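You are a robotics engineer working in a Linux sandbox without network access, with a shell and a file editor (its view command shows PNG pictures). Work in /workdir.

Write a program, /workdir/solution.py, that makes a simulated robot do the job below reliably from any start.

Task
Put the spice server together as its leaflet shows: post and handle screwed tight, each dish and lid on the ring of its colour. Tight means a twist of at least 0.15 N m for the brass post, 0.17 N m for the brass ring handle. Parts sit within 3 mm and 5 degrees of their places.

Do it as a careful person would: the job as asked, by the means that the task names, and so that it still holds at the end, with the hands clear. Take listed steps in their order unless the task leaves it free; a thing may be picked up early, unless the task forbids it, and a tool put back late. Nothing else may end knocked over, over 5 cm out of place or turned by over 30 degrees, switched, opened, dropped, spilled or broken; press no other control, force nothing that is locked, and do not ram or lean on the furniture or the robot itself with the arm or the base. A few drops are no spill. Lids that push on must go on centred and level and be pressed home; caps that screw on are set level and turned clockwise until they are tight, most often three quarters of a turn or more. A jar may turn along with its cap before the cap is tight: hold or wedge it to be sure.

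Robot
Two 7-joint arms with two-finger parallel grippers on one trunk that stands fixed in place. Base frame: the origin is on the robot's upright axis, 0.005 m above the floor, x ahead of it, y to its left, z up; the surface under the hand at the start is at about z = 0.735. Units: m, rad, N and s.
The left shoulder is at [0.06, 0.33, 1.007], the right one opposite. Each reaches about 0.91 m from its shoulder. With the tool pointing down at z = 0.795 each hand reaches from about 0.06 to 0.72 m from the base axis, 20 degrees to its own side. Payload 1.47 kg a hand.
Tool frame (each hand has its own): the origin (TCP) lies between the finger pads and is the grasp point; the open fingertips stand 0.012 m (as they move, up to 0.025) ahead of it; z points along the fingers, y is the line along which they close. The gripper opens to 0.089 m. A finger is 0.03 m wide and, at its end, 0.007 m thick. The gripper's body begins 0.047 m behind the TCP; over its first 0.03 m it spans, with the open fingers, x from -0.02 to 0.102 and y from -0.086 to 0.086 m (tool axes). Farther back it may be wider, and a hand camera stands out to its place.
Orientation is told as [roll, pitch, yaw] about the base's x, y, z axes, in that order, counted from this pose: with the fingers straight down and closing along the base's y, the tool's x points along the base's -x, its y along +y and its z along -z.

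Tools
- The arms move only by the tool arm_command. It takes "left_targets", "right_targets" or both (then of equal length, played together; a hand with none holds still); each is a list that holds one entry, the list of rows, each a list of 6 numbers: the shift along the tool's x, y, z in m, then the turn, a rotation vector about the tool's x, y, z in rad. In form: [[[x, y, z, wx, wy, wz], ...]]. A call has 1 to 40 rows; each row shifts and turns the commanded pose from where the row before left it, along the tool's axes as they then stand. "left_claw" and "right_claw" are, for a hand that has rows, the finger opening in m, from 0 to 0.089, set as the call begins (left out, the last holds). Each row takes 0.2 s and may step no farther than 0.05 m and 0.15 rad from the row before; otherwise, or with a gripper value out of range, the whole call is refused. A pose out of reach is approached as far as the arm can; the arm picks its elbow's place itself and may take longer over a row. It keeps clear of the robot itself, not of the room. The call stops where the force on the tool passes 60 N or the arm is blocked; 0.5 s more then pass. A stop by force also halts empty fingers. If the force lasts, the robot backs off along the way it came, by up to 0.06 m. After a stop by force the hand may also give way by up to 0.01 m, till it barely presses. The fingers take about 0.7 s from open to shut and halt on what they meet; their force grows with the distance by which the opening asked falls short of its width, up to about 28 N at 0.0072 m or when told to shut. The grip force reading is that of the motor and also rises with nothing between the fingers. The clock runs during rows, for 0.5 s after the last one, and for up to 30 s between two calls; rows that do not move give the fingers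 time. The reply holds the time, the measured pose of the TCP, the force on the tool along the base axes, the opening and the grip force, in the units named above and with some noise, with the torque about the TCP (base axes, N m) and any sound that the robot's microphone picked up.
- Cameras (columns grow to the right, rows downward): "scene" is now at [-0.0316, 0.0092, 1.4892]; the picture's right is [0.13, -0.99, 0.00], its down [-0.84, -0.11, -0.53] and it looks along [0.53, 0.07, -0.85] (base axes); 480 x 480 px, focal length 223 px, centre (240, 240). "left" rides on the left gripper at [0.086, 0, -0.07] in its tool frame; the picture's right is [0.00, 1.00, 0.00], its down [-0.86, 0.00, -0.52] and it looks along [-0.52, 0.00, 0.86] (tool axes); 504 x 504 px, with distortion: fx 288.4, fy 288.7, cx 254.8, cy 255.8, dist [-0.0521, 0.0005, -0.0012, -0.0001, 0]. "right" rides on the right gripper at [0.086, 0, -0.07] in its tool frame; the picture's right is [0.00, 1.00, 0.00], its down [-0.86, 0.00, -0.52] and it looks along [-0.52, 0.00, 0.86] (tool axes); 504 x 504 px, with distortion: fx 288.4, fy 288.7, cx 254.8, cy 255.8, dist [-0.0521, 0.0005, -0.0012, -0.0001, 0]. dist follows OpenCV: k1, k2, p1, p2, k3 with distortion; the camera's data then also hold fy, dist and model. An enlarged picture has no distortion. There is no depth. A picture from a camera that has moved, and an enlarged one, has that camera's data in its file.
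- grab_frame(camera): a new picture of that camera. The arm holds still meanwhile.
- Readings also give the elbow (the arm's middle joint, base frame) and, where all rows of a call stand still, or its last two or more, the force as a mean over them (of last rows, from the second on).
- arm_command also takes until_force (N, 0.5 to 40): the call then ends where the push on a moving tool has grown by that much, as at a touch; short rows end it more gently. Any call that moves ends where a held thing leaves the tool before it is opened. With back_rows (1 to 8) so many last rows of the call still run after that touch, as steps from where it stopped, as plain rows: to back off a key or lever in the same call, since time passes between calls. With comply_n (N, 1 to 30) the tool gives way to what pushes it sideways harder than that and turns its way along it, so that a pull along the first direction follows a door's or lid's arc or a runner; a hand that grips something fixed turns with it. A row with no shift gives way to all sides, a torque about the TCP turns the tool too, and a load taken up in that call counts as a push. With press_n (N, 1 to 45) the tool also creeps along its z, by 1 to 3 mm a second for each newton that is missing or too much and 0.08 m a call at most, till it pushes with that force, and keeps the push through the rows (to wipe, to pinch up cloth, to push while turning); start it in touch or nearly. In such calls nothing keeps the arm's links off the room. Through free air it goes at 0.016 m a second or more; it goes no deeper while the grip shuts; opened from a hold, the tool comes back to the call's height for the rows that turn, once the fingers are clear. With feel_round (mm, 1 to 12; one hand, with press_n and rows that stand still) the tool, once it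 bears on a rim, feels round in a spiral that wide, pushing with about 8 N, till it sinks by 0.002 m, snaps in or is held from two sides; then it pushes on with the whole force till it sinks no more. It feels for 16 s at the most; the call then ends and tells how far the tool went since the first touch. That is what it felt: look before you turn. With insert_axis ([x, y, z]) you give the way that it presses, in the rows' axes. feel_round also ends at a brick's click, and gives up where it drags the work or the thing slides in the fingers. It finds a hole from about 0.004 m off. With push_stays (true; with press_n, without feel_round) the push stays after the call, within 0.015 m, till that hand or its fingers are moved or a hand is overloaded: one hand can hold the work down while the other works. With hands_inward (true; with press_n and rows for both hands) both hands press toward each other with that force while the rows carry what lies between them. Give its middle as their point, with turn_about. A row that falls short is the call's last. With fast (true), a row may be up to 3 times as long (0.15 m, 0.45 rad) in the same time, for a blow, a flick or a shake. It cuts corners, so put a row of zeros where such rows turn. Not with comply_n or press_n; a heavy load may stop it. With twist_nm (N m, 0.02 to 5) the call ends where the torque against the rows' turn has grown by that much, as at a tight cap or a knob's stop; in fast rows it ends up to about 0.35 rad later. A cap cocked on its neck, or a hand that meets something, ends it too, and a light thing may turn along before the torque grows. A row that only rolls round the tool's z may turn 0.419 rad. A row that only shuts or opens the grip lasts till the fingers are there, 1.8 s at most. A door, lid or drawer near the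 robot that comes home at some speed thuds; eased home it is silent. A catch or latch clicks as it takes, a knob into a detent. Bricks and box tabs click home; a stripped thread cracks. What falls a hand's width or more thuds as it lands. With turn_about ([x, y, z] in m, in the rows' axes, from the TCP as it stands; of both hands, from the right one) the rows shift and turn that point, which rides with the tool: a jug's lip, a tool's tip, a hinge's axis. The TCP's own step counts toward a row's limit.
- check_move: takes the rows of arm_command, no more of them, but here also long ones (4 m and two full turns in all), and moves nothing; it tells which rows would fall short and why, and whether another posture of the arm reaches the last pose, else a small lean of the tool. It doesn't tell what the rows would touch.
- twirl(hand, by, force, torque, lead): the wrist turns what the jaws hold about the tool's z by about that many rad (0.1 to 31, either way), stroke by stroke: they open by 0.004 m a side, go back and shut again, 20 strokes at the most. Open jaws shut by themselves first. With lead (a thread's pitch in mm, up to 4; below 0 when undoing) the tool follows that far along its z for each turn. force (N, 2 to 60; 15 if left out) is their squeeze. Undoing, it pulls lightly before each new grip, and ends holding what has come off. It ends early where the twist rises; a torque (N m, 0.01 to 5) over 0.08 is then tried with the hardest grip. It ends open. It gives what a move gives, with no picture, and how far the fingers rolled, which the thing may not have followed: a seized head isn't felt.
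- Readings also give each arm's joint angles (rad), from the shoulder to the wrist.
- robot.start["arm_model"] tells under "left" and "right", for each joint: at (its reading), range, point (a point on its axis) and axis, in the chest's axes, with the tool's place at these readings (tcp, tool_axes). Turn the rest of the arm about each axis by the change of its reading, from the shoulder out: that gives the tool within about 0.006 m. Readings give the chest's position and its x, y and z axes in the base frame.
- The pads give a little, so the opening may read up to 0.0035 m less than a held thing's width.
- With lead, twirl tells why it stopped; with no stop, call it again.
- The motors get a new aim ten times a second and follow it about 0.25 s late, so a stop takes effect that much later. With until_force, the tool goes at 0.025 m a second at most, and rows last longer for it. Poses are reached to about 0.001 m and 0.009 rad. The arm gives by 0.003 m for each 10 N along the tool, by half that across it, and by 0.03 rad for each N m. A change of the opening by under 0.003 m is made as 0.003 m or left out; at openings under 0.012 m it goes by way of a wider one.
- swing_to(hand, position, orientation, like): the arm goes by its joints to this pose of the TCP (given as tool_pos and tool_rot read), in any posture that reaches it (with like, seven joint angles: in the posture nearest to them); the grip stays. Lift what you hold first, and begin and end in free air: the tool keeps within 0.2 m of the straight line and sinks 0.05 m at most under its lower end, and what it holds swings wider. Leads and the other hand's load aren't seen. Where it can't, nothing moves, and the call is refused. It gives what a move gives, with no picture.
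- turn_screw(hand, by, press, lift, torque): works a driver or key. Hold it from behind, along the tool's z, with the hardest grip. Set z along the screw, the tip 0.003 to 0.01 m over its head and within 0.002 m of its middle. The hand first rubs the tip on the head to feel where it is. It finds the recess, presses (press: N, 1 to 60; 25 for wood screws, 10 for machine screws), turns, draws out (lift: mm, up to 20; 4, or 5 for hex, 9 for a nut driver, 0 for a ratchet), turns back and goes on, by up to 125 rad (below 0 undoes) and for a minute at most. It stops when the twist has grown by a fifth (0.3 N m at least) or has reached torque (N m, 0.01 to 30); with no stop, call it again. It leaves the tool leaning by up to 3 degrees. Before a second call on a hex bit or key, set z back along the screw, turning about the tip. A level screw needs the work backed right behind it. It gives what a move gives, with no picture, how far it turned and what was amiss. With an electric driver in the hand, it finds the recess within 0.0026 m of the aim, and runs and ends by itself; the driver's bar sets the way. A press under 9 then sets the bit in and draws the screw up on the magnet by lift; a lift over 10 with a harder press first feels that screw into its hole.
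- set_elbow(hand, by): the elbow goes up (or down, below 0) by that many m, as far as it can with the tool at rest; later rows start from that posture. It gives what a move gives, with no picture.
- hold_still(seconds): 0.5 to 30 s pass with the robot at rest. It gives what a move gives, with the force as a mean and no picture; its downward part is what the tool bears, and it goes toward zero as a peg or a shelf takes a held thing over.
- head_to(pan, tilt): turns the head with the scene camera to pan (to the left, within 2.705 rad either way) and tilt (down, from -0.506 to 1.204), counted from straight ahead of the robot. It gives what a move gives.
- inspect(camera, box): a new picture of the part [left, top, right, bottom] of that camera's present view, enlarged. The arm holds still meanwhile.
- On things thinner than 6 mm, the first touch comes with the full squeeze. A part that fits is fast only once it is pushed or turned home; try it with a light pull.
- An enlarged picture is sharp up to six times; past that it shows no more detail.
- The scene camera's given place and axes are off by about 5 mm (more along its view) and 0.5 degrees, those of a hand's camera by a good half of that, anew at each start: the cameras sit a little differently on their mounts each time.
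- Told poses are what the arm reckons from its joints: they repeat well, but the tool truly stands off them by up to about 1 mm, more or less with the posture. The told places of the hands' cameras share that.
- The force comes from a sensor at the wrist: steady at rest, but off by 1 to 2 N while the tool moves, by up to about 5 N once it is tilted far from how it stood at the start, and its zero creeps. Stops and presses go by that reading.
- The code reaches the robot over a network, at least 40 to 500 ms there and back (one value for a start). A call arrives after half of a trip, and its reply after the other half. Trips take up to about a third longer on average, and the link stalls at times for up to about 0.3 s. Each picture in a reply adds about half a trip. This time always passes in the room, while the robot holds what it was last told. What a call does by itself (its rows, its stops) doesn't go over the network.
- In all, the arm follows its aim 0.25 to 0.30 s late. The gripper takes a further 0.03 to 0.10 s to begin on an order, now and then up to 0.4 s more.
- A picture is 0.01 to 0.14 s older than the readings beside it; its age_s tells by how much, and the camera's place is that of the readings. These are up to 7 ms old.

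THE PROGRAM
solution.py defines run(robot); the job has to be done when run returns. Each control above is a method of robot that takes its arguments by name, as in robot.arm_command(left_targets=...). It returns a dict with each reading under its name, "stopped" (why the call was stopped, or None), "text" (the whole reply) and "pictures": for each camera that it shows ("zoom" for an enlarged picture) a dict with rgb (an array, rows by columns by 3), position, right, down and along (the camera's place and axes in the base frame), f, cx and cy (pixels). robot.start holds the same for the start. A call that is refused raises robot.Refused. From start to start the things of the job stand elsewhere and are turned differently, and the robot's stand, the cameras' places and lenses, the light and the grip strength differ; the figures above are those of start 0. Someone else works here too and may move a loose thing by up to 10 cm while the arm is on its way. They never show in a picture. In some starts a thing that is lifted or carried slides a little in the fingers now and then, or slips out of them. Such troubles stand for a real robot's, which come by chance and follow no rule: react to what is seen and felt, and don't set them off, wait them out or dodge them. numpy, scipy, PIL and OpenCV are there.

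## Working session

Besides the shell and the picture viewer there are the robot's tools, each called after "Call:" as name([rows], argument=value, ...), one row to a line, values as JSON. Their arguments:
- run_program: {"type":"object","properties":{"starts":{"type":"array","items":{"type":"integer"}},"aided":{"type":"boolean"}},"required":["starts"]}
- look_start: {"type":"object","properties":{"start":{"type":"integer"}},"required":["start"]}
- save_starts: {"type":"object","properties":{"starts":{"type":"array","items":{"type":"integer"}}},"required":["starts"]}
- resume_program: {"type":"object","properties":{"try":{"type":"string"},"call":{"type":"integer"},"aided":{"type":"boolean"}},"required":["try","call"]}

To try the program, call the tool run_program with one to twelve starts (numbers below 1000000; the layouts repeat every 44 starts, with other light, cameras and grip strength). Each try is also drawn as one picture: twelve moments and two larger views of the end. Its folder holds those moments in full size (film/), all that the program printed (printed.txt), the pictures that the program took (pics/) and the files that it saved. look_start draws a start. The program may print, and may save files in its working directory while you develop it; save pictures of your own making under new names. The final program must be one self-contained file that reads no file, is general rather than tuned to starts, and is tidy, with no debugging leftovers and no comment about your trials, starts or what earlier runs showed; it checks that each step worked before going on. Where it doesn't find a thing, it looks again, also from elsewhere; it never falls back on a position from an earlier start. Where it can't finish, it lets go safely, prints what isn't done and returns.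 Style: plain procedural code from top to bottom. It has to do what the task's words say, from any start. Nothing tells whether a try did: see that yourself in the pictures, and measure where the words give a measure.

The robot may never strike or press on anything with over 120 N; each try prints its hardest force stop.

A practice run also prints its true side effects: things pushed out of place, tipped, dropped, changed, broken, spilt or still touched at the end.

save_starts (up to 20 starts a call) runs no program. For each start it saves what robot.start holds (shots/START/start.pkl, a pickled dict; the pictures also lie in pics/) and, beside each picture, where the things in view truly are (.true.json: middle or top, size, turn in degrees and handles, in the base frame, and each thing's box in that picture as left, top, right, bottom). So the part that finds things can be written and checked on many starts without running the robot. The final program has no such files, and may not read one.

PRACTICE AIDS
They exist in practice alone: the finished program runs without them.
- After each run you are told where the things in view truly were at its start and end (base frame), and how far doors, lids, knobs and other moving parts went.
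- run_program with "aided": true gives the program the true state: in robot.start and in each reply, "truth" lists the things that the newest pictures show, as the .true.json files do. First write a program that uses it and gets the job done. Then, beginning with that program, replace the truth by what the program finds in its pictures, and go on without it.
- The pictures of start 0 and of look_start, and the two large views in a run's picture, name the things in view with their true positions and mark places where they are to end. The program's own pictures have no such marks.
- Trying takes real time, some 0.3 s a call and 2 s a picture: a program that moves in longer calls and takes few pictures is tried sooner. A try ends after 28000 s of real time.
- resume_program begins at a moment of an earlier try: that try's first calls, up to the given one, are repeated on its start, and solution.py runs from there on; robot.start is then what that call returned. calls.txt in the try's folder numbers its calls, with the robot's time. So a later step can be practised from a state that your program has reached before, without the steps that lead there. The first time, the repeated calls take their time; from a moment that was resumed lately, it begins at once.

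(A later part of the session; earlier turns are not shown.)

```bash
cd /workdir && cat src/a_head.py src/b_shapes.py src/c_fit.py src/d_hand.py
```

```text
"""Puts the spice server together: post, handle, dishes and lids, in the leaflet's order.

Every part is a turned shape. The program fits those shapes to the edges in the hand cameras'
pictures, plans each grip with a model of the arms, and measures every result before it goes on.
"""
from itertools import islice, product

import cv2
import numpy as np
from scipy import ndimage
from scipy.spatial.distance import cdist
from scipy.spatial.transform import Rotation

HANDS = ('left', 'right')
CAMERAS = HANDS + ('scene',)
COLOURS = ('yellow', 'green', 'blue')
ORDER = ('post', 'handle', *(f'{colour} {kind}' for kind in ('dish', 'lid') for colour in COLOURS))
UP = np.array([0.0, 0.0, 1.0])
FINGERS_DOWN = np.diag([-1.0, 1.0, -1.0])
TABLE_MIDDLE = np.array([0.54, 0.08, 0.75])    # where the cameras begin to look
BOARD_THICKNESS = 0.0122
MOST_ATTEMPTS = 8    # at any one part

now = {}      # the robot's latest readings
world = {}    # what has been measured of the place: size of the set, heights, board, leaflet
parts = {}    # name -> part, for everything whose place is known
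mounted = []  # names of the parts that sit in their places on the stand
tight = []    # names of the parts that are screwed tight
chance = np.random.default_rng(1)    # varies a second attempt


class Trouble(Exception):
    """A step did not work."""


# ---------------------------------------------------------------- geometry

def unit(v):
    v = np.asarray(v, float)
    return v / np.maximum(np.linalg.norm(v, axis=-1, keepdims=True), 1e-12)


def length(v):
    return np.linalg.norm(v, axis=-1)


def spin(axis, angle):
    """Rotation matrix, or matrices, about a unit axis."""
    k = np.cross(np.eye(3), axis)
    angle = np.asarray(angle, float)[..., None, None]
    return np.eye(3) + np.sin(angle) * k + (1 - np.cos(angle)) * (k @ k)


def turn_of(vector):
    return Rotation.from_rotvec(vector).as_matrix()


def vector_of(turn):
    return Rotation.from_matrix(turn).as_rotvec()


def heading(angle):
    return np.array([np.cos(angle), np.sin(angle), 0.0])


def bearing(v):
    return np.arctan2(v[1], v[0])


def leaning(toward, tilt):
    """Axes whose z leans from upright toward a bearing; their x stays level."""
    return spin(UP, toward + np.pi / 2) @ spin([1, 0, 0], tilt)


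def tilt_of(part):
    return np.arccos(np.clip(part['R'][2, 2], -1, 1))


def shortest_turn(a, b):
    """The least rotation that takes direction a to direction b."""
    axis = np.cross(a, b)
    return turn_of(unit(axis) * np.arctan2(length(axis), a @ b))


# ---------------------------------------------------------------- the parts' shapes

GRID, RIM = 0.25, 6.0    # cell and border of the shapes' distance tables, mm


def lathe(profile, origin=(0, 0, 0), axes=np.eye(3)):
    """A turned body from corners (radius, height, paint of the next face, shows as a line), in mm."""
    corners = np.array([c[:2] for c in profile], float)
    low = corners[:, 1].min() - RIM
    size = np.ceil((corners.max(0) + [RIM, RIM - low]) / GRID).astype(int)
    cells = np.stack(np.meshgrid(*map(np.arange, size), indexing='ij'), -1) * GRID + [0, low]
    faces = np.diff(corners, axis=0)
    table = np.full(size, np.inf)
    inside = np.zeros(size, bool)
    for a, d in zip(corners, faces):
        along = np.clip((cells - a) @ d / (d @ d), 0, 1)
        table = np.minimum(table, length(cells - a - along[..., None] * d))
        if d[1]:
            spanned = (cells[..., 1] >= a[1]) != (cells[..., 1] >= a[1] + d[1])
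            inside ^= spanned & (cells[..., 0] < a[0] + (cells[..., 1] - a[1]) * d[0] / d[1])
    return dict(corners=corners, normals=unit(faces[:, ::-1] * [1, -1]), low=low,
                table=np.where(inside, -table, table), origin=np.array(origin, float), axes=axes,
                paints=[c[2] for c in profile], lines=[c[3] for c in profile])


def painted(paint, *corners):
    """Profile corners of one paint; a third number marks a corner that shows as a line."""
    return [(c[0], c[1], paint, len(c) > 2) for c in corners]


RING_PLACES = {colour: 64 * heading(-2 * np.pi / 3 * k) for k, colour in enumerate(COLOURS)}
RING = ((0, 20), (23.9, 20, 1), (23.9, 27.9, 1), (21, 28), (19.5, 26.5, 1), (19.4, 20.3, 1), (0, 20.3))
BOW = [(15.8 + 2.9 * np.cos(a), 2.9 * np.sin(a)) for a in np.linspace(0, 2 * np.pi, 13)]
SHAPES = {    # in mm, for a set whose stand is 200 mm across
    'stand': [lathe(painted('cedar', (0, 0), (97, 0), (100, 3.5), (100, 17.5), (98.3, 19.8), (0, 19.8))),
              lathe(painted('brass', (0, 20), (12.9, 20, 1), (12.9, 22.2), (12.1, 23), (4, 23), (4, 32.5),
                            (3, 34, 1), (0, 34)))]
    + [lathe(painted(colour, *RING), RING_PLACES[colour]) for colour in COLOURS],
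    'post': [lathe(painted('brass', (0, 0), (13.9, 0, 1), (13.9, 4), (9, 9), (7.5, 15.7), (5.4, 20.3), (5.4, 65.8),
                           (7.4, 69.5), (13, 75.6), (13, 88.9), (9, 95.4), (8.9, 98.4, 1), (2.8, 98.5), (2.8, 105.8),
                           (1.7, 107.4), (0, 107.4)))],
    'handle': [lathe(painted('brass', (0, 0), (12, 0, 1), (12, 10.5, 1), (6.2, 14.7), (0, 14.7))),
               lathe(painted('brass', *BOW), (0, 0, 30.8), spin([1, 0, 0], np.pi / 2))],
    'dish': [lathe(painted('clay', (0, 0), (18, 0), (19, 0.9, 1)) + painted('glaze', (19, 9.6, 1), (25.3, 14.2))
                   + painted('band', (29.1, 23.2, 1)) + painted('glaze', (28.9, 30.8), (28, 32), (26.3, 32), (25.5, 31, 1))
                   + painted('spice', (25.5, 21.2, 1), (0, 21.2)))],
    'lid': [lathe(painted('glaze', (0, 0), (24.3, 0), (25, 4.6), (27.9, 4.6), (29.1, 8.7, 1))
                  + painted('band', (24.1, 14.8, 1))
                  + painted('glaze', (17.1, 24.6), (6.1, 40.7), (8.8, 43.7), (8.8, 52.6), (8, 53.6), (0, 53.6)))]}
HEIGHTS = {'stand': 34, 'post': 107, 'handle': 50, 'dish': 32, 'lid': 54}
# height over the stand's foot at which a part ends up, and at which it first meets its seat
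SEATS = {'post': (23, 34), 'handle': (122, 130.2), 'dish': (20.2, 28), 'lid': (46.4, 52.2)}
THREADS = {'post': (1.25, 0.22), 'handle': (1.0, 0.25)}    # pitch in mm, and the twist to reach in N m


def shape_distance(kind, points):
    """Distance in mm from points in a part's own frame to its surface; below 0 inside."""
    least = np.inf
    for body in SHAPES[kind]:
        local = (points - body['origin']) @ body['axes']
        r, z = np.hypot(local[..., 0], local[..., 1]) / GRID, (local[..., 2] - body['low']) / GRID
        i = np.minimum(r + 0.5, body['table'].shape[0] - 1).astype(int)
        j = np.clip(z + 0.5, 0, body['table'].shape[1] - 1).astype(int)
        beyond = np.maximum(np.hypot(r - i, z - j) - 1, 0)
        least = np.minimum(least, body['table'][i, j] + 0.9 * GRID * beyond)
    return least


def to_world(part, points):
    return part['p'] + world['mm'] * np.asarray(points, float) @ part['R'].T


def to_part(part, points):
    return (points - part['p']) @ part['R'] / world['mm']


def distance_to(part, points):
    return shape_distance(part['kind'], to_part(part, points)) * world['mm']


def rays_hit(kind, points, directions):
    """Which rays, given in a part's own frame, run into it."""
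    hit = np.zeros(len(points), bool)
    live = np.arange(len(points))
    gone = np.full(len(points), 0.5)
    for _ in range(40):
        gap = shape_distance(kind, points[live] + gone[:, None] * directions[live])
        hit[live[gap < 0]] = True
        gone = gone + np.maximum(gap, 0.9)
        more = (gap >= 0) & (gone < 220)
        live, gone = live[more], gone[more]
        if not len(live):
            break
    return hit


def shape_surface(kind):
    """Patches of a part's surface: their middles, their normals scaled by area, and their paints."""
    patches = []
    radial = np.array([heading(a) for a in np.arange(23) * 2 * np.pi / 23])
    for body in SHAPES[kind]:
        for a, b, n, paint in zip(body['corners'], body['corners'][1:], body['normals'], body['paints']):
            count = int(length(b - a) / 5) + 1
            for r, z in a + np.outer(np.arange(count) + 0.5, b - a) / count:
                patches.append((body['origin'] + (r * radial + z * UP) @ body['axes'].T,
                                (n[0] * radial + n[1] * UP) @ body['axes'].T * r * length(b - a) / count,
                                [paint] * len(radial)))
    return map(np.concatenate, zip(*patches))


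def body_edges(body, eye, spacing):
    """Where a turned body shows edges: rows of radius, height, angle, normal, outline?, limb?, face."""
    corners, normals = body['corners'], body['normals']
    reach, toward = np.hypot(eye[0], eye[1]) + 1e-9, bearing(eye)
    found = []
    for i, (a, b, n) in enumerate(zip(corners, corners[1:], normals)):
        count = int(length(b - a) / spacing + 0.7)
        if count and abs(n[0]) > 0.01:
            r, z = (a + np.outer(np.arange(count) + 0.5, b - a) / count).T
            cos = (n[0] * r + n[1] * (z - eye[2])) / (n[0] * reach)
            r, z, angle = r[abs(cos) < 1], z[abs(cos) < 1], np.arccos(cos[abs(cos) < 1])
            found += [np.broadcast_arrays(r, z, toward + s * angle, *n, 1, 1, i) for s in (1, -1)]
        if a[0] > 0:
            angle = np.linspace(0, 2 * np.pi, max(10, int(2 * np.pi * min(a[0], 45) / spacing)), endpoint=False)
            facing = [m[0] * (reach * np.cos(angle - toward) - a[0]) + m[1] * (eye[2] - a[1]) > 0
                      for m in (normals[i - 1], n)]
            outline = facing[0] != facing[1]
            keep = outline | (facing[0] & bool(body['lines'][i]))
            face = np.where(facing[1], i, (i - 1) % len(normals))
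            found.append(np.broadcast_arrays(*a, angle[keep], *unit(normals[i - 1] + n), outline[keep], 0, face[keep]))
    return np.concatenate(found, axis=1)


def shape_edges(kind, eye, spacing=2.0):
    """The edges of a part as seen from an eye, all in the part's own frame."""
    pieces = []
    for k, body in enumerate(SHAPES[kind]):
        r, z, angle, out, up, outline, limb, face = body_edges(body, (eye - body['origin']) @ body['axes'], spacing)
        radial = np.stack([np.cos(angle), np.sin(angle), 0 * angle], 1) @ body['axes'].T
        axis = body['axes'][:, 2]
        normal = out[:, None] * radial + up[:, None] * axis
        around = np.cross(axis, radial)
        pieces.append((body['origin'] + r[:, None] * radial + z[:, None] * axis, normal,
                       np.where(limb[:, None] > 0, np.cross(normal, around), around), outline > 0,
                       np.array(body['paints'])[face.astype(int)]))
    point, normal, tangent, outline, paint = map(np.concatenate, zip(*pieces))
    sight = unit(eye - point)
    across = unit(np.cross(tangent, sight))
    across *= np.where(np.sum(across * normal, 1) < 0, -1, 1)[:, None]
    seen = ~rays_hit(kind, point + 0.3 * normal, sight)
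    if kind != 'stand':
        outline &= ~rays_hit(kind, point + 1.0 * across + 20 * sight, -sight)
    return dict(point=point[seen], across=across[seen], outer=outline[seen], paint=paint[seen])


# ---------------------------------------------------------------- fitting shapes to pictures

# paint: hue and its tolerance in degrees, least saturation
PAINTS = {'yellow': (40, 15, 0.5), 'green': (126, 48, 0.24), 'blue': (222, 32, 0.23), 'brass': (38, 15, 0.46),
          'clay': (18, 16, 0.35), 'cedar': (18, 15, 0.35), 'paprika': (3, 16, 0.5), 'cumin': (38, 18, 0.35)}
SPICES = {'yellow': 'paprika', 'green': 'cumin', 'blue': 'white'}

BOARD_TINT = np.array([1.01, 1.03, 0.96])    # the grey board's red, green and blue

mounts = {camera: np.zeros(6) for camera in CAMERAS}    # shift and turn of each camera on its mount
gains = {camera: np.ones(3) for camera in CAMERAS}      # its white balance


def make_view(picture, camera, solids):
    """A picture with its camera's place, its colours, and how far each pixel sees before these solids."""
    rgb = np.minimum(picture['rgb'] * gains[camera] / 255, 1).astype(np.float32)
    axes = np.array([picture['right'], picture['down'], picture['along']]).T
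    view = dict(camera=camera, told=np.array(picture['position'], float), axes=turn_of(vector_of(axes)),
                f=picture['f'], centre=np.array([picture['cx'], picture['cy']]) - 0.5,
                lab=cv2.cvtColor(rgb, cv2.COLOR_RGB2LAB),
                hsv=cv2.cvtColor(cv2.GaussianBlur(rgb, (0, 0), 0.7), cv2.COLOR_RGB2HSV),
                range=np.zeros(rgb.shape[:2], np.float32))
    view['range'][2:-2, 2:-2] = 10
    for corners in solids:
        pixels, depth = project(view, corners)
        if depth.min() > 0.01:
            cover = np.full_like(view['range'], 10)
            cv2.fillConvexPoly(cover, cv2.convexHull(np.round(pixels).astype(np.int32)), depth.min())
            view['range'] = np.minimum(view['range'], cover)
    return view


def camera_of(view):
    mount = mounts[view['camera']]
    return view['told'] + view['axes'] @ mount[:3], view['axes'] @ turn_of(mount[3:])


def project(view, points):
    place, axes = camera_of(view)
    local = (points - place) @ axes
    depth = np.maximum(local[..., 2], 0.005)
    return local[..., :2] / depth[..., None] * view['f'] + view['centre'], depth


def on_level(view, pixels, height):
    """Where the sight lines through these pixels meet a level plane."""
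    place, axes = camera_of(view)
    flat = (np.asarray(pixels, float) - view['centre']) / view['f']
    ray = flat @ axes[:, :2].T + axes[:, 2]
    return place + ray * ((height - place[2]) / np.minimum(ray[..., 2:], -0.02))


def pixels_at(image, pixels):
    at = np.clip(pixels + 0.5, 0, np.array(image.shape[1::-1]) - 1).astype(int)
    return image[at[..., 1], at[..., 0]]


def paint_match(hsv, paint):
    """How well colours match a paint, from 0 to 1."""
    if paint == 'white':
        return np.clip((0.4 - hsv[..., 1]) / 0.1, 0, 1)
    hue, tolerance, least = PAINTS[paint]
    off = abs((hsv[..., 0] - hue + 180) % 360 - 180) / tolerance
    return (np.clip(2.5 - 2 * off, 0, 1) * np.clip(0.5 + (hsv[..., 1] - least) / 0.16, 0, 1)
            * np.clip(hsv[..., 2] * 20 - 0.6, 0, 1))


def paints_match(view, part, pixels, paints):
    """How well each row of pixels shows the paint that the part has there."""
    hsv, colour = pixels_at(view['hsv'], pixels), part.get('colour')
    match = np.zeros(pixels.shape[:-1])
    for paint in np.unique(paints):
        own = {'glaze': [colour], 'band': [colour, 'white'], 'spice': [SPICES.get(colour)]}.get(paint, [paint])
        match[paints == paint] = np.max([share * paint_match(hsv[paints == paint], one)
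                                         for share, one in zip((1, 0.5), own)], 0)
    return match


def edges_in_view(part, view, spacing, others=(), slip=0.0):
    """A part's edge points with their pixels and the pixel direction across them."""
    place, axes = camera_of(view)
    edges = shape_edges(part['kind'], to_part(part, place), spacing)
    point = to_world(part, edges['point'])
    pixel, depth = project(view, point + slip)
    normal = unit(project(view, point + slip + 1e-4 * edges['across'] @ part['R'].T)[0] - pixel)
    slant = np.sum(normal * (pixel - view['centre']), 1) / view['f']
    edges.update(at=point, pixel=pixel, normal=normal, density=view['f'] / depth,
                 gradient=normal @ axes[:, :2].T - slant[:, None] * axes[:, 2])
    seen = in_sight(view, point, others)
    return {key: value[seen] for key, value in edges.items()}, max(1, edges['outer'].sum())


def in_sight(view, points, others):
    """Which points are in the picture, and hidden neither by the robot nor by one of these parts."""
    pixels, depth = project(view, points)
    seen = pixels_at(view['range'], pixels) > depth
    sight = unit(camera_of(view)[0] - points)
    for other in others:
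        seen &= ~rays_hit(other['kind'], to_part(other, points + 0.001 * sight), sight @ other['R'])
    return seen


def coat(part, views, others):
    """The share of a part's visible, lit surface that shows its paints."""
    point, area, paint = shape_surface(part['kind'])
    point, area = to_world(part, point), area @ part['R'].T
    matching, total = 0.0, 1e-9
    for view in views:
        pixels = project(view, point)[0]
        shown = np.maximum(0, np.sum(area * unit(camera_of(view)[0] - point), 1)) * in_sight(view, point, [part, *others])
        shown *= np.clip(12 * pixels_at(view['hsv'], pixels)[:, 2] - 0.7, 0.05, 1)
        matching += shown @ paints_match(view, part, pixels, paint)
        total += shown.sum()
    return matching / total


def find_edges(view, part, edges, reach):
    """Searches across each model edge for the picture's edge: its offset in m and a weight."""
    density = np.median(edges['density'])
    step = max(reach * density / 10, 0.3)
    gap = max(1, round(1.0 / step))
    inset = max(2, round(max(1.3, 0.0007 * density) / step))
    steps = np.arange(-10 - max(gap, inset), 11 + max(gap, inset))
    line = edges['pixel'][:, None] + edges['normal'][:, None] * (steps * step)[:, None]
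    smooth = cv2.GaussianBlur(view['lab'], (0, 0), max(0.6, 0.5 * step))
    colour = cv2.remap(smooth, line.astype(np.float32), None, cv2.INTER_LINEAR, borderMode=cv2.BORDER_REPLICATE)
    at = np.flatnonzero(abs(steps) <= 10)
    strength = length((colour[:, at + gap] - colour[:, at - gap]) * [0.6, 1, 1])
    match = paints_match(view, part, line, edges['paint'])
    belongs = np.where(edges['outer'][:, None], (0.15 + match[:, at - inset]) * (1 - 0.6 * match[:, at + inset]), 0.5)
    before, here, after = strength[:, :-2], strength[:, 1:-1], strength[:, 2:]
    weight = (here >= before) * (here >= after) * here ** 2 / (here ** 2 + 12) * belongs[:, 1:-1]
    weight *= pixels_at(view['range'], line[:, at[1:-1]]) > view['f'] / edges['density'][:, None]
    best = np.arange(len(line)), np.argmax(weight * here ** 0.3 * np.exp(-(np.arange(-9, 10) / 11) ** 2), 1)
    fine = (after[best] - before[best]) / np.maximum(2 * (2 * here[best] - before[best] - after[best]), 1e-6)
    return (best[1] - 9 + np.clip(fine, -0.5, 0.5)) * step / edges['density'], weight[best]


def slack_of(view, point):
    """The ways in which a view may be off at a point, scaled by how far: most along its line of sight."""
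    sight = point - view['told']
    across = view.get('slack', 0.0004 + 0.003 * length(sight) ** 2)
    return across * np.eye(3) + 0.005 * np.outer(sight, unit(sight))


def fit(part, views, reach=0.006, others=(), standing=False, calibrate=False):
    """Moves a part until its edges lie on those in the views; a standing one only slides and turns.

    The share of its outline that does so is its 'score', that of all its edges its 'match'.
    The set's size and height and the cameras' mounts can be fitted along with it.
    """
    part = dict(part)
    slacks = np.array([slack_of(view, part['p']) for view in views])
    errors = np.zeros((len(views), 3, 1))
    spacing = 3.0 if part['kind'] == 'stand' else 1.6
    freedom = [0.01, 0.01, 0.01 * (calibrate or not standing), 0.1 * (not standing), 0.1 * (not standing), 0.1,
               *np.multiply(calibrate, [0.03] + [0.003, 0.003, 0.005, 0.006, 0.006, 0.006] * 3), *[1] * errors.size]
    stiffness = np.maximum(freedom, 1e-8) ** -2.0
    for _ in range(30):
        pivot, slips = middle_of(part), (slacks @ errors)[..., 0]
        rows, offsets, weights, matches, shares = [], [], [], [], np.zeros((len(views), 2))
        for k, view in enumerate(views):
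            edges, total = edges_in_view(part, view, spacing, others, slips[k])
            if edges['outer'].sum() < min(0.2 * total, 25):
                continue
            offset, weight = find_edges(view, part, edges, reach)
            blur = 0.0002 + 0.4 / edges['density']
            matches.append((abs(offset) < 1.6 * blur) * np.minimum(1, weight / 0.25))
            shares[k] = matches[-1][edges['outer']].sum() / total, edges['outer'].sum() / total
            place, axes = camera_of(view)
            gradient, arm = edges['gradient'], edges['at'] - pivot
            row = np.zeros((len(offset), len(freedom)))
            row[:, :7] = np.column_stack([gradient, np.cross(arm, gradient), np.sum(arm * gradient, 1)])
            i = 7 + 6 * CAMERAS.index(view['camera'])
            row[:, i:i + 6] = -np.hstack([gradient @ axes, np.cross(edges['at'] - place, gradient) @ axes])
            row[:, 25 + 3 * k:28 + 3 * k] = gradient @ slacks[k]
            rows.append(row)
            offsets.append(offset)
            weights.append(weight * (edges['outer'] | (reach < 0.0025)) / (2.5 * blur) ** 2)
        if not rows:
            return dict(part, score=0.0, match=0.0, coat=0.0, seen=0.0, slips=slips, shares=shares[:, 0])
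        rows, offsets, weights = map(np.concatenate, (rows, offsets, weights))
        present = np.concatenate([np.zeros(7), *(calibrate * mounts[camera] for camera in CAMERAS), errors.ravel()])
        change = np.zeros(len(present))
        for width in (0.8, 0.5, 0.35, 0.3):
            trust = weights / (1 + ((offsets - rows @ change) / (width * max(reach, 0.0013))) ** 2) ** 2
            change = np.linalg.solve((rows.T * trust) @ rows + np.diag(stiffness),
                                     (rows.T * trust) @ offsets - stiffness * present)
        turn = turn_of(change[3:6])
        if len(SHAPES[part['kind']]) == 1:
            turn = shortest_turn(part['R'][:, 2], turn @ part['R'][:, 2])
        part['p'] = pivot + change[:3] + turn @ (part['p'] - pivot) * (1 + change[6])
        part['R'] = turn @ part['R']
        errors += change[25:].reshape(errors.shape)
        if calibrate:
            world['mm'] *= 1 + change[6]
            for camera, shift in zip(CAMERAS, change[7:25].reshape(3, 6)):
                mounts[camera] += shift
        settled = abs(rows @ change).max() < 0.15 * reach
        if settled and reach <= 0.001:
            break
        reach = max(0.001, reach * (0.6 if settled else 0.9))
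    good, seen = np.sum(shares, 0)
    return dict(part, score=good / seen, match=np.concatenate(matches).mean(), coat=coat(part, views, others),
                seen=seen, slips=(slacks @ errors)[..., 0], shares=shares[:, 0])


def fit_nearby(part, views, reach, others, standing=False):
    """Fits a part where it is thought to be; while that fits badly, also from poses within reach of there."""
    best, middle = fit(part, views, 0.002, others, standing), middle_of(part)
    for jolt in (0, 1, 1, 1, 1, 1, 1, 2, 2, 2):
        if best['match'] > (0.76 if jolt else 0.88):
            break
        shift = 0.4 * reach * jolt * chance.normal(size=3) * [1, 1, not standing]
        turn = turn_of(0.08 * jolt * chance.normal(size=3) * (not standing))
        found = fit(dict(part, p=middle + shift + turn @ (part['p'] - middle), R=turn @ part['R']),
                    views, reach, others, standing)
        if found['match'] + found['score'] > best['match'] + best['score'] + 0.04 * jolt:
            best = found
    return best


def looks_right(part):
    return part['score'] > 0.35 and part['match'] * (0.4 + part['coat']) > (0.78 if part['kind'] in THREADS else 0.5)


def middle_of(part):
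    return to_world(part, [0, 0, HEIGHTS[part['kind']] / 2])


# ---------------------------------------------------------------- the hand's shape

CAMERA_PLACE = np.array([0.086, 0.0, -0.07])
CAMERA_AXES = np.array([[0, 1, 0], [-0.8562, 0, -0.5167], [-0.5167, 0, 0.8562]]).T
WIDEST = 0.089
PALM = (-0.024, -0.05, -0.06), (0.024, 0.05, -0.0465)


def fingertip(width):
    """How far the fingertips stand ahead of the TCP at an opening."""
    return np.sqrt(0.042 ** 2 - (width / 2 - 0.014) ** 2) - 0.017


def finger_boxes(width):
    """Boxes, in the tool frame, round the pads, their backs, the links behind them and the palm."""
    tip, y = fingertip(width), width / 2
    one = [((-0.015, y, tip - 0.040), (0.015, y + 0.007, tip)),
           ((-0.008, y + 0.007, tip - 0.040), (0.008, y + 0.016, tip - 0.009)),
           ((-0.013, y + 0.003, tip - 0.070), (0.013, y + 0.021, tip - 0.040)),
           ((-0.009, y + 0.021, tip - 0.080), (0.009, y + 0.036, tip - 0.052)),
           ((-0.007, y + 0.036, tip - 0.090), (0.007, 0.058 + 0.68 * y, tip - 0.066))]
    return one + [((a[0], -b[1], a[2]), (b[0], -a[1], b[2])) for a, b in one] + [PALM]


def lattice(xs, ys, zs, radius):
    return np.stack(np.meshgrid(xs, ys, zs, [radius]), -1).reshape(-1, 4)


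def hand_balls(width):
    """Balls (x, y, z, radius) in the tool frame that fill the hand at an opening."""
    tip, y = 1000 * fingertip(width), 500 * width
    finger = np.vstack([lattice(np.linspace(-15, 15, 5), [y, y + 7], tip - np.array([0, 7, 15, 26, 38]), 0),
                        lattice([-4, 4], [y + 11], tip - np.array([13, 23, 33]), 5),
                        lattice([-6, 6], [y + 13], [tip - 45], 9), lattice([-6, 6], [0.6 * y + 17], [tip - 59], 9),
                        lattice([0], [y + 27], [tip - 61], 11), lattice([0], [49 + 0.68 * y], [-33 - 0.8 * y], 10)])
    body = np.vstack([lattice([-13, 13], np.linspace(-40, 40, 6), [-60], 14),
                      lattice([-14, 14], np.linspace(-35, 35, 4), [-82, -104, -126], 20),
                      lattice([0], [-12, 12], [-148, -172], 40), lattice([0], [0], [-205, -240], 42),
                      lattice([-44], [-10, 10], [-93, -112], 17),
                      [(95, 0, -85, 22), (72, 0, -103, 10), (55, 0, -114, 10)]])
    return np.vstack([finger, finger * [1, -1, 1, 1], body]) / 1000


def part_balls(kind):
    """Balls, in a part's own frame and in m, that trace its outside."""
    balls = []
    for body in SHAPES[kind]:
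        for r, z in body['corners'][1:-1]:
            balls += [body['origin'] + body['axes'] @ (r * heading(a) + z * UP) for a in np.arange(8) * np.pi / 4]
    if kind == 'post':
        balls += [z * UP for z in range(28, 66, 8)]
    return np.column_stack([np.array(balls) * world['mm'], np.zeros(len(balls))])


def carried(balls, p, R):
    """Balls given in a frame, put at one or many poses of that frame."""
    centres = p[..., None, :] + balls[:, :3] @ np.swapaxes(R, -1, -2)
    return np.concatenate([centres, np.broadcast_to(balls[:, 3:], centres.shape[:-1] + (1,))], -1)
```

```bash
cd /workdir && cat src/e_arm.py src/f_move.py src/g_find.py
```

```text
# ---------------------------------------------------------------- the arms' model

arms = {}    # hand -> axes, points and ranges of its joints
JOINT_MARGIN = 0.22
LEAST_BEND = 0.78    # of the elbow; the arm is at full stretch at about half of that
# balls that fill the forearm: their offsets from the wrist along the fourth to sixth joints' axes, and radii
FOREARM = np.array([(80, 280, 0, 48), (65, 220, 0, 48), (20, 170, 0, 52), (0, 110, 0, 48), (0, 55, 45, 48),
                    (0, 0, 65, 46), (0, 0, 0, 58)]) / 1000


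def learn_arms(start):
    chest, axes = np.array(start['chest position']), np.array(start['chest axes'])
    for hand in HANDS:
        model = start['arm_model'][hand]
        low, high = np.array(model['range']).T
        arms[hand] = dict(at=np.array(model['at']), low=low + JOINT_MARGIN, high=high - JOINT_MARGIN,
                          point=chest + np.array(model['point']) @ axes, axis=unit(np.array(model['axis']) @ axes),
                          tcp=chest + np.array(model['tcp']) @ axes,
                          tool=turn_of(vector_of((np.array(model['tool_axes']) @ axes).T)))


def forward(hand, q):
    """Tool places and axes, and the joints' points and axes, for rows of joint angles."""
    arm = arms[hand]
    R, shift = np.tile(np.eye(3), (len(q), 1, 1)), np.zeros((len(q), 3))
    points, axes = [], []
    for j in range(7):
        points.append(R @ arm['point'][j] + shift)
        axes.append(R @ arm['axis'][j])
        R = R @ spin(arm['axis'][j], q[:, j] - arm['at'][j])
        shift = points[-1] - R @ arm['point'][j]
    return R @ arm['tcp'] + shift, R @ arm['tool'], np.stack(points, 1), np.stack(axes, 1)


def inverse(hand, q, p, R, rounds=25, elbow=None, lever=0.3):
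    """Joint angles near q for tool poses, and by how much they miss; a turn counts as on a lever.

    With a wish for the third joint, the last one may also go the other way round.
    """
    q = np.array(q, float).reshape(-1, 7)
    for k in range(rounds + 1):
        place, axes, points, hinges = forward(hand, q)
        miss = np.hstack([p - place, lever * vector_of(R @ np.swapaxes(axes, 1, 2))])
        if k == rounds:
            return q, length(miss)
        columns = np.concatenate([np.cross(hinges, place[:, None] - points), lever * hinges], 2)
        jacobian = np.swapaxes(columns, 1, 2)
        wish = np.zeros(q.shape + (1,))
        searching = elbow is not None and k < rounds - 8
        if searching:
            wish[:, 2, 0] = 0.7 * (elbow - q[:, 2])
        step = wish + columns @ np.linalg.solve(jacobian @ columns + 1e-4 * np.eye(6), miss[..., None] - jacobian @ wish)
        q = q + step[..., 0] * np.minimum(1, 0.5 / (abs(step).max(1) + 1e-9))
        roll = (q[:, 6] + np.pi) % (2 * np.pi) - np.pi
        q = np.clip(q, arms[hand]['low'], arms[hand]['high'])
        if searching:
            q[:, 6] = roll


def postures(hand, p, R):
    """For each tool pose the easiest posture and its strain, which is infinite where there is none."""
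    arm = arms[hand]
    best, least = np.zeros((len(p), 7)), np.full(len(p), np.inf)
    if not len(p):
        return best, least
    wrist = p - 0.25 * R[:, :, 2] - arm['point'][0]
    seed = np.tile([0, 0, 0, 2.0, 0, 1.1, 0], (len(p), 1))
    seed[:, 0] = bearing(wrist.T) * arm['axis'][0, 2]
    offset = np.swapaxes(forward(hand, seed)[1], 1, 2) @ R
    roll = np.arctan2(offset[:, 1, 0] - offset[:, 0, 1], offset[:, 0, 0] + offset[:, 1, 1])
    seed[:, 6] = roll * roll_sense(hand)
    for elbow in (0.0, -0.5, 0.5):
        q, miss = inverse(hand, seed, p, R, 26, elbow)
        room = np.minimum(q - arm['low'], arm['high'] - q).min(1)
        strain = (0.3 * abs(q[:, 2]) + 0.15 * q[:, 4] ** 2 + 4 * np.maximum(0, 0.25 - room)
                  + 3 * np.maximum(0, 1.25 - q[:, 3]) + 1.5 * np.maximum(0, 0.3 - q[:, 5]))
        strain[(miss > 3e-4) | (q[:, 3] < LEAST_BEND) | (q[:, 5] < -0.6) | (abs(q[:, 2]) > 1.1)] = np.inf
        better = strain < least
        best[better], least[better] = q[better], strain[better]
    gap = clearance(hand, arm_balls(hand, best))
    return best, np.where(gap > 0.015, least + 10 * np.maximum(0, 0.07 - gap), np.inf)


def roll_sense(hand):
    """1 where the last joint counts along the tool's z, else -1."""
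    return np.sign(arms[hand]['axis'][6] @ arms[hand]['tool'][:, 2])


def arm_balls(hand, q):
    """Balls along the arm from its elbow to its wrist."""
    place, axes, points, hinges = forward(hand, q)
    hinges = -roll_sense(hand) * hinges    # the arms mirror each other
    forearm = points[:, 5:6] + FOREARM[:, :3] @ hinges[:, 3:6]
    elbow = points[:, 3:4] + [[0], [0.07]] * hinges[:, 3:4]
    centres = np.concatenate([elbow, forearm, (place - 0.25 * axes[:, :, 2])[:, None]], 1)
    return np.dstack([centres, np.tile([0.06, 0.055, *FOREARM[:, 3], 0.058], (len(q), 1))])


def on_board(points):
    """How far points lie beyond the board's edges: behind, before, to the left and to the right."""
    board = world['board']
    local = (points - board['p']) @ board['R']
    x, y = local[..., 0], local[..., 1]
    return x - board['half'][0], -x - board['half'][0], y - board['half'][1], -y - board['half'][1]


def apart(balls, others):
    """The least gap, up to 0.2 m, between each set of balls and other balls."""
    gaps = np.full(balls.shape[:-2], 0.2)
    for k in np.ndindex(gaps.shape):
        at = balls[k][:, :3]
        near = others[length(others[:, :3] - np.clip(others[:, :3], at.min(0), at.max(0))) < others[:, 3] + 0.2]
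        gaps[k] = (cdist(at, near[:, :3]) - balls[k][:, 3:] - near[:, 3]).min(initial=0.2)
    return gaps


def clearance(hand, balls, skip=(), floor=True):
    """The least gap of each set of balls to the table, the parts, the surroundings and the other arm."""
    at, height = balls[..., :3], balls[..., 2] - world['level']
    gap = np.full(height.shape, 0.2)
    if 'board' in world:
        behind, before, left, right = on_board(at)
        outside = np.maximum(np.maximum(behind, before), np.maximum(left, right))
        if floor:
            gap = np.minimum(height + BOARD_THICKNESS, np.maximum(height, outside - 0.001))
        clutter = np.maximum(behind - 0.10, np.maximum(left, right) - 0.18)
        gap = np.minimum(gap, np.minimum(np.maximum(-clutter, height - 0.09), 0.32 - left))
    if not world['surveyed']:
        gap = np.minimum(gap, height - 0.07)
    if 'leaflet' in world:
        local = (at - world['leaflet']['p']) @ world['leaflet']['R']
        gap = np.minimum(gap, np.maximum(np.maximum(local[..., 2], abs(local[..., 0]) - 0.28), height - 0.27))
    for name, part in parts.items():
        if name not in skip:
            near = length(at - middle_of(part)) < balls[..., 3] + (0.14 if name == 'stand' else 0.09)
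            gap[near] = np.minimum(gap[near], distance_to(part, at[near]))
    other = other_hand(hand)
    theirs = np.vstack([arm_balls(other, joints_of(other)[None])[0], carried(load_balls(other), *pose_of(other))])
    return np.minimum((gap - balls[..., 3]).min(-1), 0.5 * apart(balls, theirs))


# ---------------------------------------------------------------- moving

held = {}    # hand -> name of the part in it, with that part's place and axes in the tool frame


def other_hand(hand):
    return HANDS[1 - HANDS.index(hand)]


def names_held():
    return [grip['name'] for grip in held.values()]


def pose_of(hand):
    return np.array(now[hand + '_tool_pos']), Rotation.from_euler('xyz', now[hand + '_tool_rot']).as_matrix() @ FINGERS_DOWN


def joints_of(hand):
    return np.array(now[hand + '_joint angles'])


def width_of(hand):
    return now[hand + '_width']


def twist_of(hand):
    return now[hand + '_wrist_torque'][2]


def command(robot, hand, rows, **options):
    """Plays rows with one hand; tells why they stopped early, if they did."""
    try:
        now.update(robot.arm_command(**{hand + '_targets': [np.asarray(rows, float).tolist()]}, **options))
    except robot.Refused as why:
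        raise Trouble(f'a move was refused: {why}')
    return now['stopped']


def settle(robot):
    now.update(robot.hold_still(seconds=0.5))


def set_fingers(robot, hand, width):
    command(robot, hand, np.zeros((1, 6)), **{hand + '_claw': float(min(width, WIDEST))})


def move(robot, hand, p, R=None, step=0.02, **options):
    """Takes the tool along a straight line; tells why it stopped early, if it did."""
    place, axes = pose_of(hand)
    turn = np.zeros(3) if R is None else vector_of(axes.T @ R)
    count = int(np.clip(np.ceil(max(length(p - place) / step, length(turn) / 0.1)), 1, 40))
    rows = [[*((p - place) / count @ axes @ turn_of(turn * k / count)), *turn / count] for k in range(count)]
    return command(robot, hand, rows, **options)


def move_freely(robot, hand, p, R=None, step=0.02):
    stop = move(robot, hand, p, R, step)
    if stop:
        raise Trouble(f'a move ended early: {stop}')


def load_balls(hand):
    """Balls in the tool frame for the hand and what it holds."""
    balls = hand_balls(width_of(hand))
    if hand in held:
        balls = np.vstack([balls, carried(part_balls(held[hand]['kind']), held[hand]['p'], held[hand]['R'])])
    return balls


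def leg_clearance(hand, a, b):
    """The gaps along a swing from one posture to another."""
    q = np.linspace(a, b, int(np.clip(abs(b - a).max() / 0.03, 8, 60)))
    p, R, _, _ = forward(hand, q)
    gaps = np.minimum(clearance(hand, carried(load_balls(hand), p, R)), clearance(hand, arm_balls(hand, q)))
    sags = p[:, 2].min() < min(p[0, 2], p[-1, 2]) - 0.04
    strays = length(p - np.linspace(p[0], p[-1], len(p))).max() > 0.17
    stretches = b[3] < min(a[3], LEAST_BEND) - 0.1
    return gaps - (sags or strays or stretches)


def holds_upright(hand):
    return hand in held and (pose_of(hand)[1] @ held[hand]['R'])[2, 2] > 0.99


def way_over(hand, start, goal, height, pieces):
    """Postures from start to goal that cross at a height; an upright part in the hand stays upright."""
    q = np.linspace(start, goal, pieces + 1)
    p, R, _, _ = forward(hand, q)
    lifted = np.linspace(p[0], p[-1], pieces + 1)
    lifted[:, :2] = p[:, :2]
    lifted[:, 2] = np.maximum(lifted[:, 2], height)
    if holds_upright(hand):
        R = np.array([shortest_turn(axis, UP) for axis in R @ held[hand]['R'][:, 2]]) @ R
    for _ in range(10):
        way = inverse(hand, q, lifted, R, 10, lever=0.3 if holds_upright(hand) else 0.03)[0]
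        stretched = way[:, 3] < np.minimum(q[:, 3], LEAST_BEND + 0.1) - 0.01
        if not stretched.any():
            break
        lifted[stretched, :2] -= 0.015 * unit((lifted[stretched] - arms[hand]['point'][0])[:, :2])
    return [start] + [q for q in way if min(abs(q - start).max(), abs(q - goal).max()) > 0.02] + [goal]


def clear_ways(hand, goal):
    """Ways from the arm's posture to another that keep clear of everything, the lowest first, narrow ones last."""
    start = joints_of(hand)
    ends, axes = forward(hand, np.array([start, goal]))[:2]
    end_gaps = clearance(hand, carried(load_balls(hand), ends, axes))
    fewest = 1 + int(abs(goal - start).max() / 1.6) * holds_upright(hand)
    narrow = []
    for rise, more in product((0, 0.03, 0.06, 0.1, 0.14, 0.18, 0.23, 0.3), (0, 1, 3)):
        way = way_over(hand, start, goal, ends[:, 2].min() + rise, fewest + more)
        gaps = [leg_clearance(hand, a, b) for a, b in zip(way, way[1:])]
        places = np.vstack([forward(hand, np.linspace(a, b, len(g)))[0] for a, b, g in zip(way, way[1:], gaps)])
        wanted = np.minimum(0.022, (end_gaps - 0.004 + 0.04 * length(places[:, None] - ends)).min(1))
        spare = (np.concatenate(gaps) - wanted).min()
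        if spare >= 0:
            yield way[1:]
        elif np.concatenate(gaps).min() > 0.004:
            narrow.append((spare, way[1:]))
    yield from (way for _, way in sorted(narrow, key=lambda pair: -pair[0]))


def glide(robot, hand, goal):
    """Leads the tool by rows along the path of a swing; tells whether the arm's joints would follow."""
    q = joints_of(hand)
    p, R, _, _ = forward(hand, np.linspace(q, goal, 41))
    for place, axes in zip(p, R):
        q, miss = inverse(hand, q, place, axes, 3)
    shifts, turns = (np.diff(p, axis=0)[:, None] @ R[:-1])[:, 0], vector_of(np.swapaxes(R[:-1], 1, 2) @ R[1:])
    print('GLIDE', miss, abs(q - goal).max(), length(shifts).max(), length(turns).max())
    if miss > 0.001 or abs(q - goal).max() > 0.45 or length(shifts).max() > 0.05 or length(turns).max() > 0.149:
        return False
    command(robot, hand, np.hstack([shifts, turns]))
    print('GLIDED', np.round(joints_of(hand) - q, 2))
    return True


def swing(robot, hand, q):
    """Takes the arm to a posture by its joints, or else by rows; tells whether either was possible."""
    p, R, _, _ = forward(hand, q[None])
    angles = Rotation.from_matrix(R[0] @ FINGERS_DOWN).as_euler('xyz')
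    try:
        now.update(robot.swing_to(hand=hand, position=p[0].tolist(), orientation=angles.tolist(), like=q.tolist()))
    except robot.Refused:
        print('REFUSED', hand, np.round(joints_of(hand), 2), np.round(q, 2))
        if not glide(robot, hand, q):
            return False
    if now['stopped']:
        raise Trouble(f"a swing ended early: {now['stopped']}")
    if abs(joints_of(hand) - q).max() > 0.3: print('ELSEWHERE', hand, np.round(joints_of(hand), 2), np.round(q, 2))
    return True


def travel(robot, hand, goal):
    for attempt in range(4):
        way = next(islice(clear_ways(hand, goal), attempt, None), None)
        if way is None:
            break
        if all(swing(robot, hand, q) for q in way):
            return
    raise Trouble('there is no clear way for the arm')


def aimed(direction, roll):
    """Tool axes with z along a direction; at roll 0 the camera is uppermost."""
    return leaning(bearing(direction), np.arccos(unit(direction)[2])) @ spin(UP, roll + np.pi / 2)


def park(robot, hand):
    """Draws the arm back to its own side, from where its camera overlooks the table."""
    shoulder = arms[hand]['point'][0]
    p = shoulder + [0.2, 0.06 * np.sign(shoulder[1]), 0.08]
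    sight = unit(TABLE_MIDDLE - p)
    R = np.array([aimed(sight, roll) @ CAMERA_AXES.T for roll in np.arange(24) * np.pi / 12])
    q, strain = postures(hand, p - R @ CAMERA_PLACE + [0, 0, 0.06], R)
    goal = q[np.argmin(strain + 2 * R[:, 2, 2])]
    if abs(goal - joints_of(hand)).max() > 0.15:
        travel(robot, hand, goal)
    if hand not in held and width_of(hand) < WIDEST - 0.005:
        set_fingers(robot, hand, WIDEST)


def upper_first():
    return sorted(HANDS, key=lambda hand: -pose_of(hand)[0][2])


def park_both(robot):
    for hand in upper_first():
        park(robot, hand)


def robot_solids():
    """The corners of convex pieces that cover both hands and forearms."""
    sphere = unit(lattice(*[(-1, 0, 1)] * 3, 0)[:, :3])
    solids = []
    for hand in HANDS:
        p, R = pose_of(hand)
        solids += [p + lattice(*zip(np.subtract(low, 0.002), np.add(high, 0.002)), 0)[:, :3] @ R.T
                   for low, high in finger_boxes(width_of(hand))]
        solids += [ball[:3] + (ball[3] + 0.004) * sphere for ball in carried(hand_balls(0), p, R) if ball[3] > 0.015]
        links = [ball[:3] + (ball[3] + 0.006) * sphere for ball in arm_balls(hand, joints_of(hand)[None])[0]]
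        solids += [np.vstack(pair) for pair in zip(links, links[1:])]
    return solids


def picture(robot, camera, target, radius):
    """An enlarged picture that holds a ball round a target."""
    lens = robot.start['pictures'][camera]
    if camera in HANDS:
        p, R = pose_of(camera)
        local = ((target - p) @ R - CAMERA_PLACE) @ CAMERA_AXES
    else:
        local = np.array([lens['right'], lens['down'], lens['along']]) @ (target - lens['position'])
    size, depth = len(lens['rgb']), max(local[2], 0.02)
    half = int(np.clip(lens['f'] * radius / depth, size / 11, size / 2))
    u, v = np.clip(local[:2] / depth * lens['f'] + [lens['cx'], lens['cy']], half, size - half).astype(int).tolist()
    reply = robot.inspect(camera=camera, box=[u - half, v - half, u + half, v + half])
    loads = [outside_of(part_in(hand)) for hand in held if length(part_in(hand)['p'] - target) > 0.15]
    return make_view(reply['pictures']['zoom'], camera, robot_solids() + loads)


def viewpoints(hand, target, distance):
    """Clear postures with the fingers pointing at a target from a distance: postures, axes, costs."""
    R = np.array([aimed(np.sin(tilt) * heading(toward) - np.cos(tilt) * UP, roll)
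                  for tilt in (0.15, 0.45, 0.75, 1.0) for toward in np.arange(12) * np.pi / 6
                  for roll in np.arange(4) * np.pi / 2])
    p = target - distance * R[:, :, 2]
    clear = clearance(hand, carried(load_balls(hand), p, R)) > 0.03
    q, strain = postures(hand, p[clear], R[clear])
    found = np.isfinite(strain)
    return q[found], R[clear][found], (strain + 0.1 * abs(q - joints_of(hand)).sum(1))[found]


# ---------------------------------------------------------------- finding the stand, the board and the leaflet

def table_grid(height, cell):
    """Points that cover the table at a height."""
    return np.stack(np.meshgrid(np.arange(0.15, 0.95, cell), np.arange(-0.5, 0.65, cell), [height],
                                indexing='ij'), -1)[:, :, 0]


def seen_at(views, images, points):
    """The mean of what the views' images show at points in the room."""
    total, count = 0, 0
    for view, image in zip(views, images):
        pixels, depth = project(view, points)
        free = pixels_at(view['range'], pixels) > depth
        total, count = total + (pixels_at(image, pixels).T * free.T).T, count + free
    return (total.T / np.maximum(count, 1).T).T


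def guess_stand(views):
    """Where a cedar disc with a ring of each colour shows best."""
    cell = 0.004
    grid = table_grid(world['level'] + 0.022, cell)
    shown = {paint: seen_at(views, [paint_match(view['hsv'], paint) for view in views], grid)
             for paint in COLOURS + ('cedar',)}
    wood = ndimage.gaussian_filter(shown['cedar'], 0.045 / cell)
    rings = {colour: ndimage.gaussian_filter(shown[colour], 0.012 / cell) for colour in COLOURS}
    yaws = np.arange(60) * np.pi / 30
    scores = np.array([(wood + 0.1) * np.prod([
        0.1 + ndimage.shift(rings[colour], -(spin(UP, yaw) @ place)[:2] * world['mm'] / cell, order=0)
        for colour, place in RING_PLACES.items()], 0) for yaw in yaws])
    k, i, j = np.unravel_index(np.argmax(scores), scores.shape)
    return dict(kind='stand', p=grid[i, j] - 0.022 * UP, R=spin(UP, yaws[k]))


def board_colour(view):
    """The colour of the surface round the stand."""
    samples = parts['stand']['p'] + 0.125 * np.array([heading(a) for a in np.linspace(1.6, 4.7, 200)])
    return np.median(pixels_at(view['lab'], project(view, samples)[0]), 0)


def balance_colours(views):
    for view in views:
        rgb = cv2.cvtColor(board_colour(view)[None, None], cv2.COLOR_LAB2RGB)[0, 0]
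        gains[view['camera']] *= np.clip(BOARD_TINT * rgb.mean() / rgb, 0.88, 1.12)


def first_line(distances, sharpness):
    """How far off the nearest straight line of sharp change runs, and how clearly."""
    bins = np.arange(0.03, 0.42, 0.002)
    total, count = (np.histogram(distances, bins, weights=weights)[0] for weights in (sharpness, None))
    profile = ndimage.gaussian_filter1d(total / (count + 100), 0.7)
    profile -= ndimage.median_filter(profile, 15)
    k = np.argmax((profile == ndimage.maximum_filter1d(profile, 5)) & (profile > 0.5 * profile.max()))
    return bins[k] + 0.001, profile[k]


def measure_board(views):
    """The board's rectangle, from the nearest straight edge on each side of the stand."""
    centre, changes = parts['stand']['p'], []
    for view in views:
        lab = cv2.GaussianBlur(view['lab'], (0, 0), 1.2)
        change = length(np.hypot(*np.gradient(lab, axis=(0, 1))) * [1, 2, 2]) / (lab[..., 0] + 10)
        changes.append(np.tanh(change / 0.09) ** 2)
    grid = table_grid(world['level'], 0.002).reshape(-1, 3)
    grid = grid[(length(grid - centre) > 0.125) & (length(grid - centre) < 0.46)]
    sharpness = seen_at(views, changes, grid)
    most = -np.inf
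    for R in spin(UP, np.radians(np.arange(-25, 25, 0.5))):
        x, y, _ = ((grid - centre) @ R).T
        across, along = abs(y) < 0.21, abs(x + 0.06) < 0.13
        (far, near, left, right), clear = zip(*(first_line(side[band], sharpness[band]) for side, band in
                                                ((x, across), (-x, across), (y, along), (-y, along))))
        if sum(clear) > most:
            most = sum(clear)
            world['board'] = dict(p=centre + R @ [(far - near) / 2, (left - right) / 2, 0], R=R,
                                  half=np.array([far + near, left + right]) / 2 + 0.0005)


def measure_leaflet(views):
    """The leaning plane behind the board on which the cameras agree about what they see."""
    board = world['board']
    patch = lattice(np.linspace(-0.14, 0.14, 57), np.linspace(0.01, 0.13, 25), [0], 0)[:, :3]
    lights = [np.subtract(*(cv2.GaussianBlur(view['lab'][..., 0], (0, 0), s) for s in (1.2, 6))) for view in views]
    most = -np.inf
    for yaw in bearing(board['R'][:, 0]) + np.radians(np.arange(-14, 15, 1.5)):
        R = leaning(yaw + np.pi, np.radians(70))
        feet = board['p'] + np.outer(board['half'][0] + np.arange(0.03, 0.2, 0.002), board['R'][:, 0])
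        shown = np.array([seen_at([view], [light], feet[:, None] + patch @ R.T) for view, light in zip(views, lights)])
        agreement = length(unit(shown - shown.mean(-1, keepdims=True)).sum(0))
        if agreement.max() > most:
            most = agreement.max()
            world['leaflet'] = dict(p=feet[np.argmax(agreement)], R=R)
```

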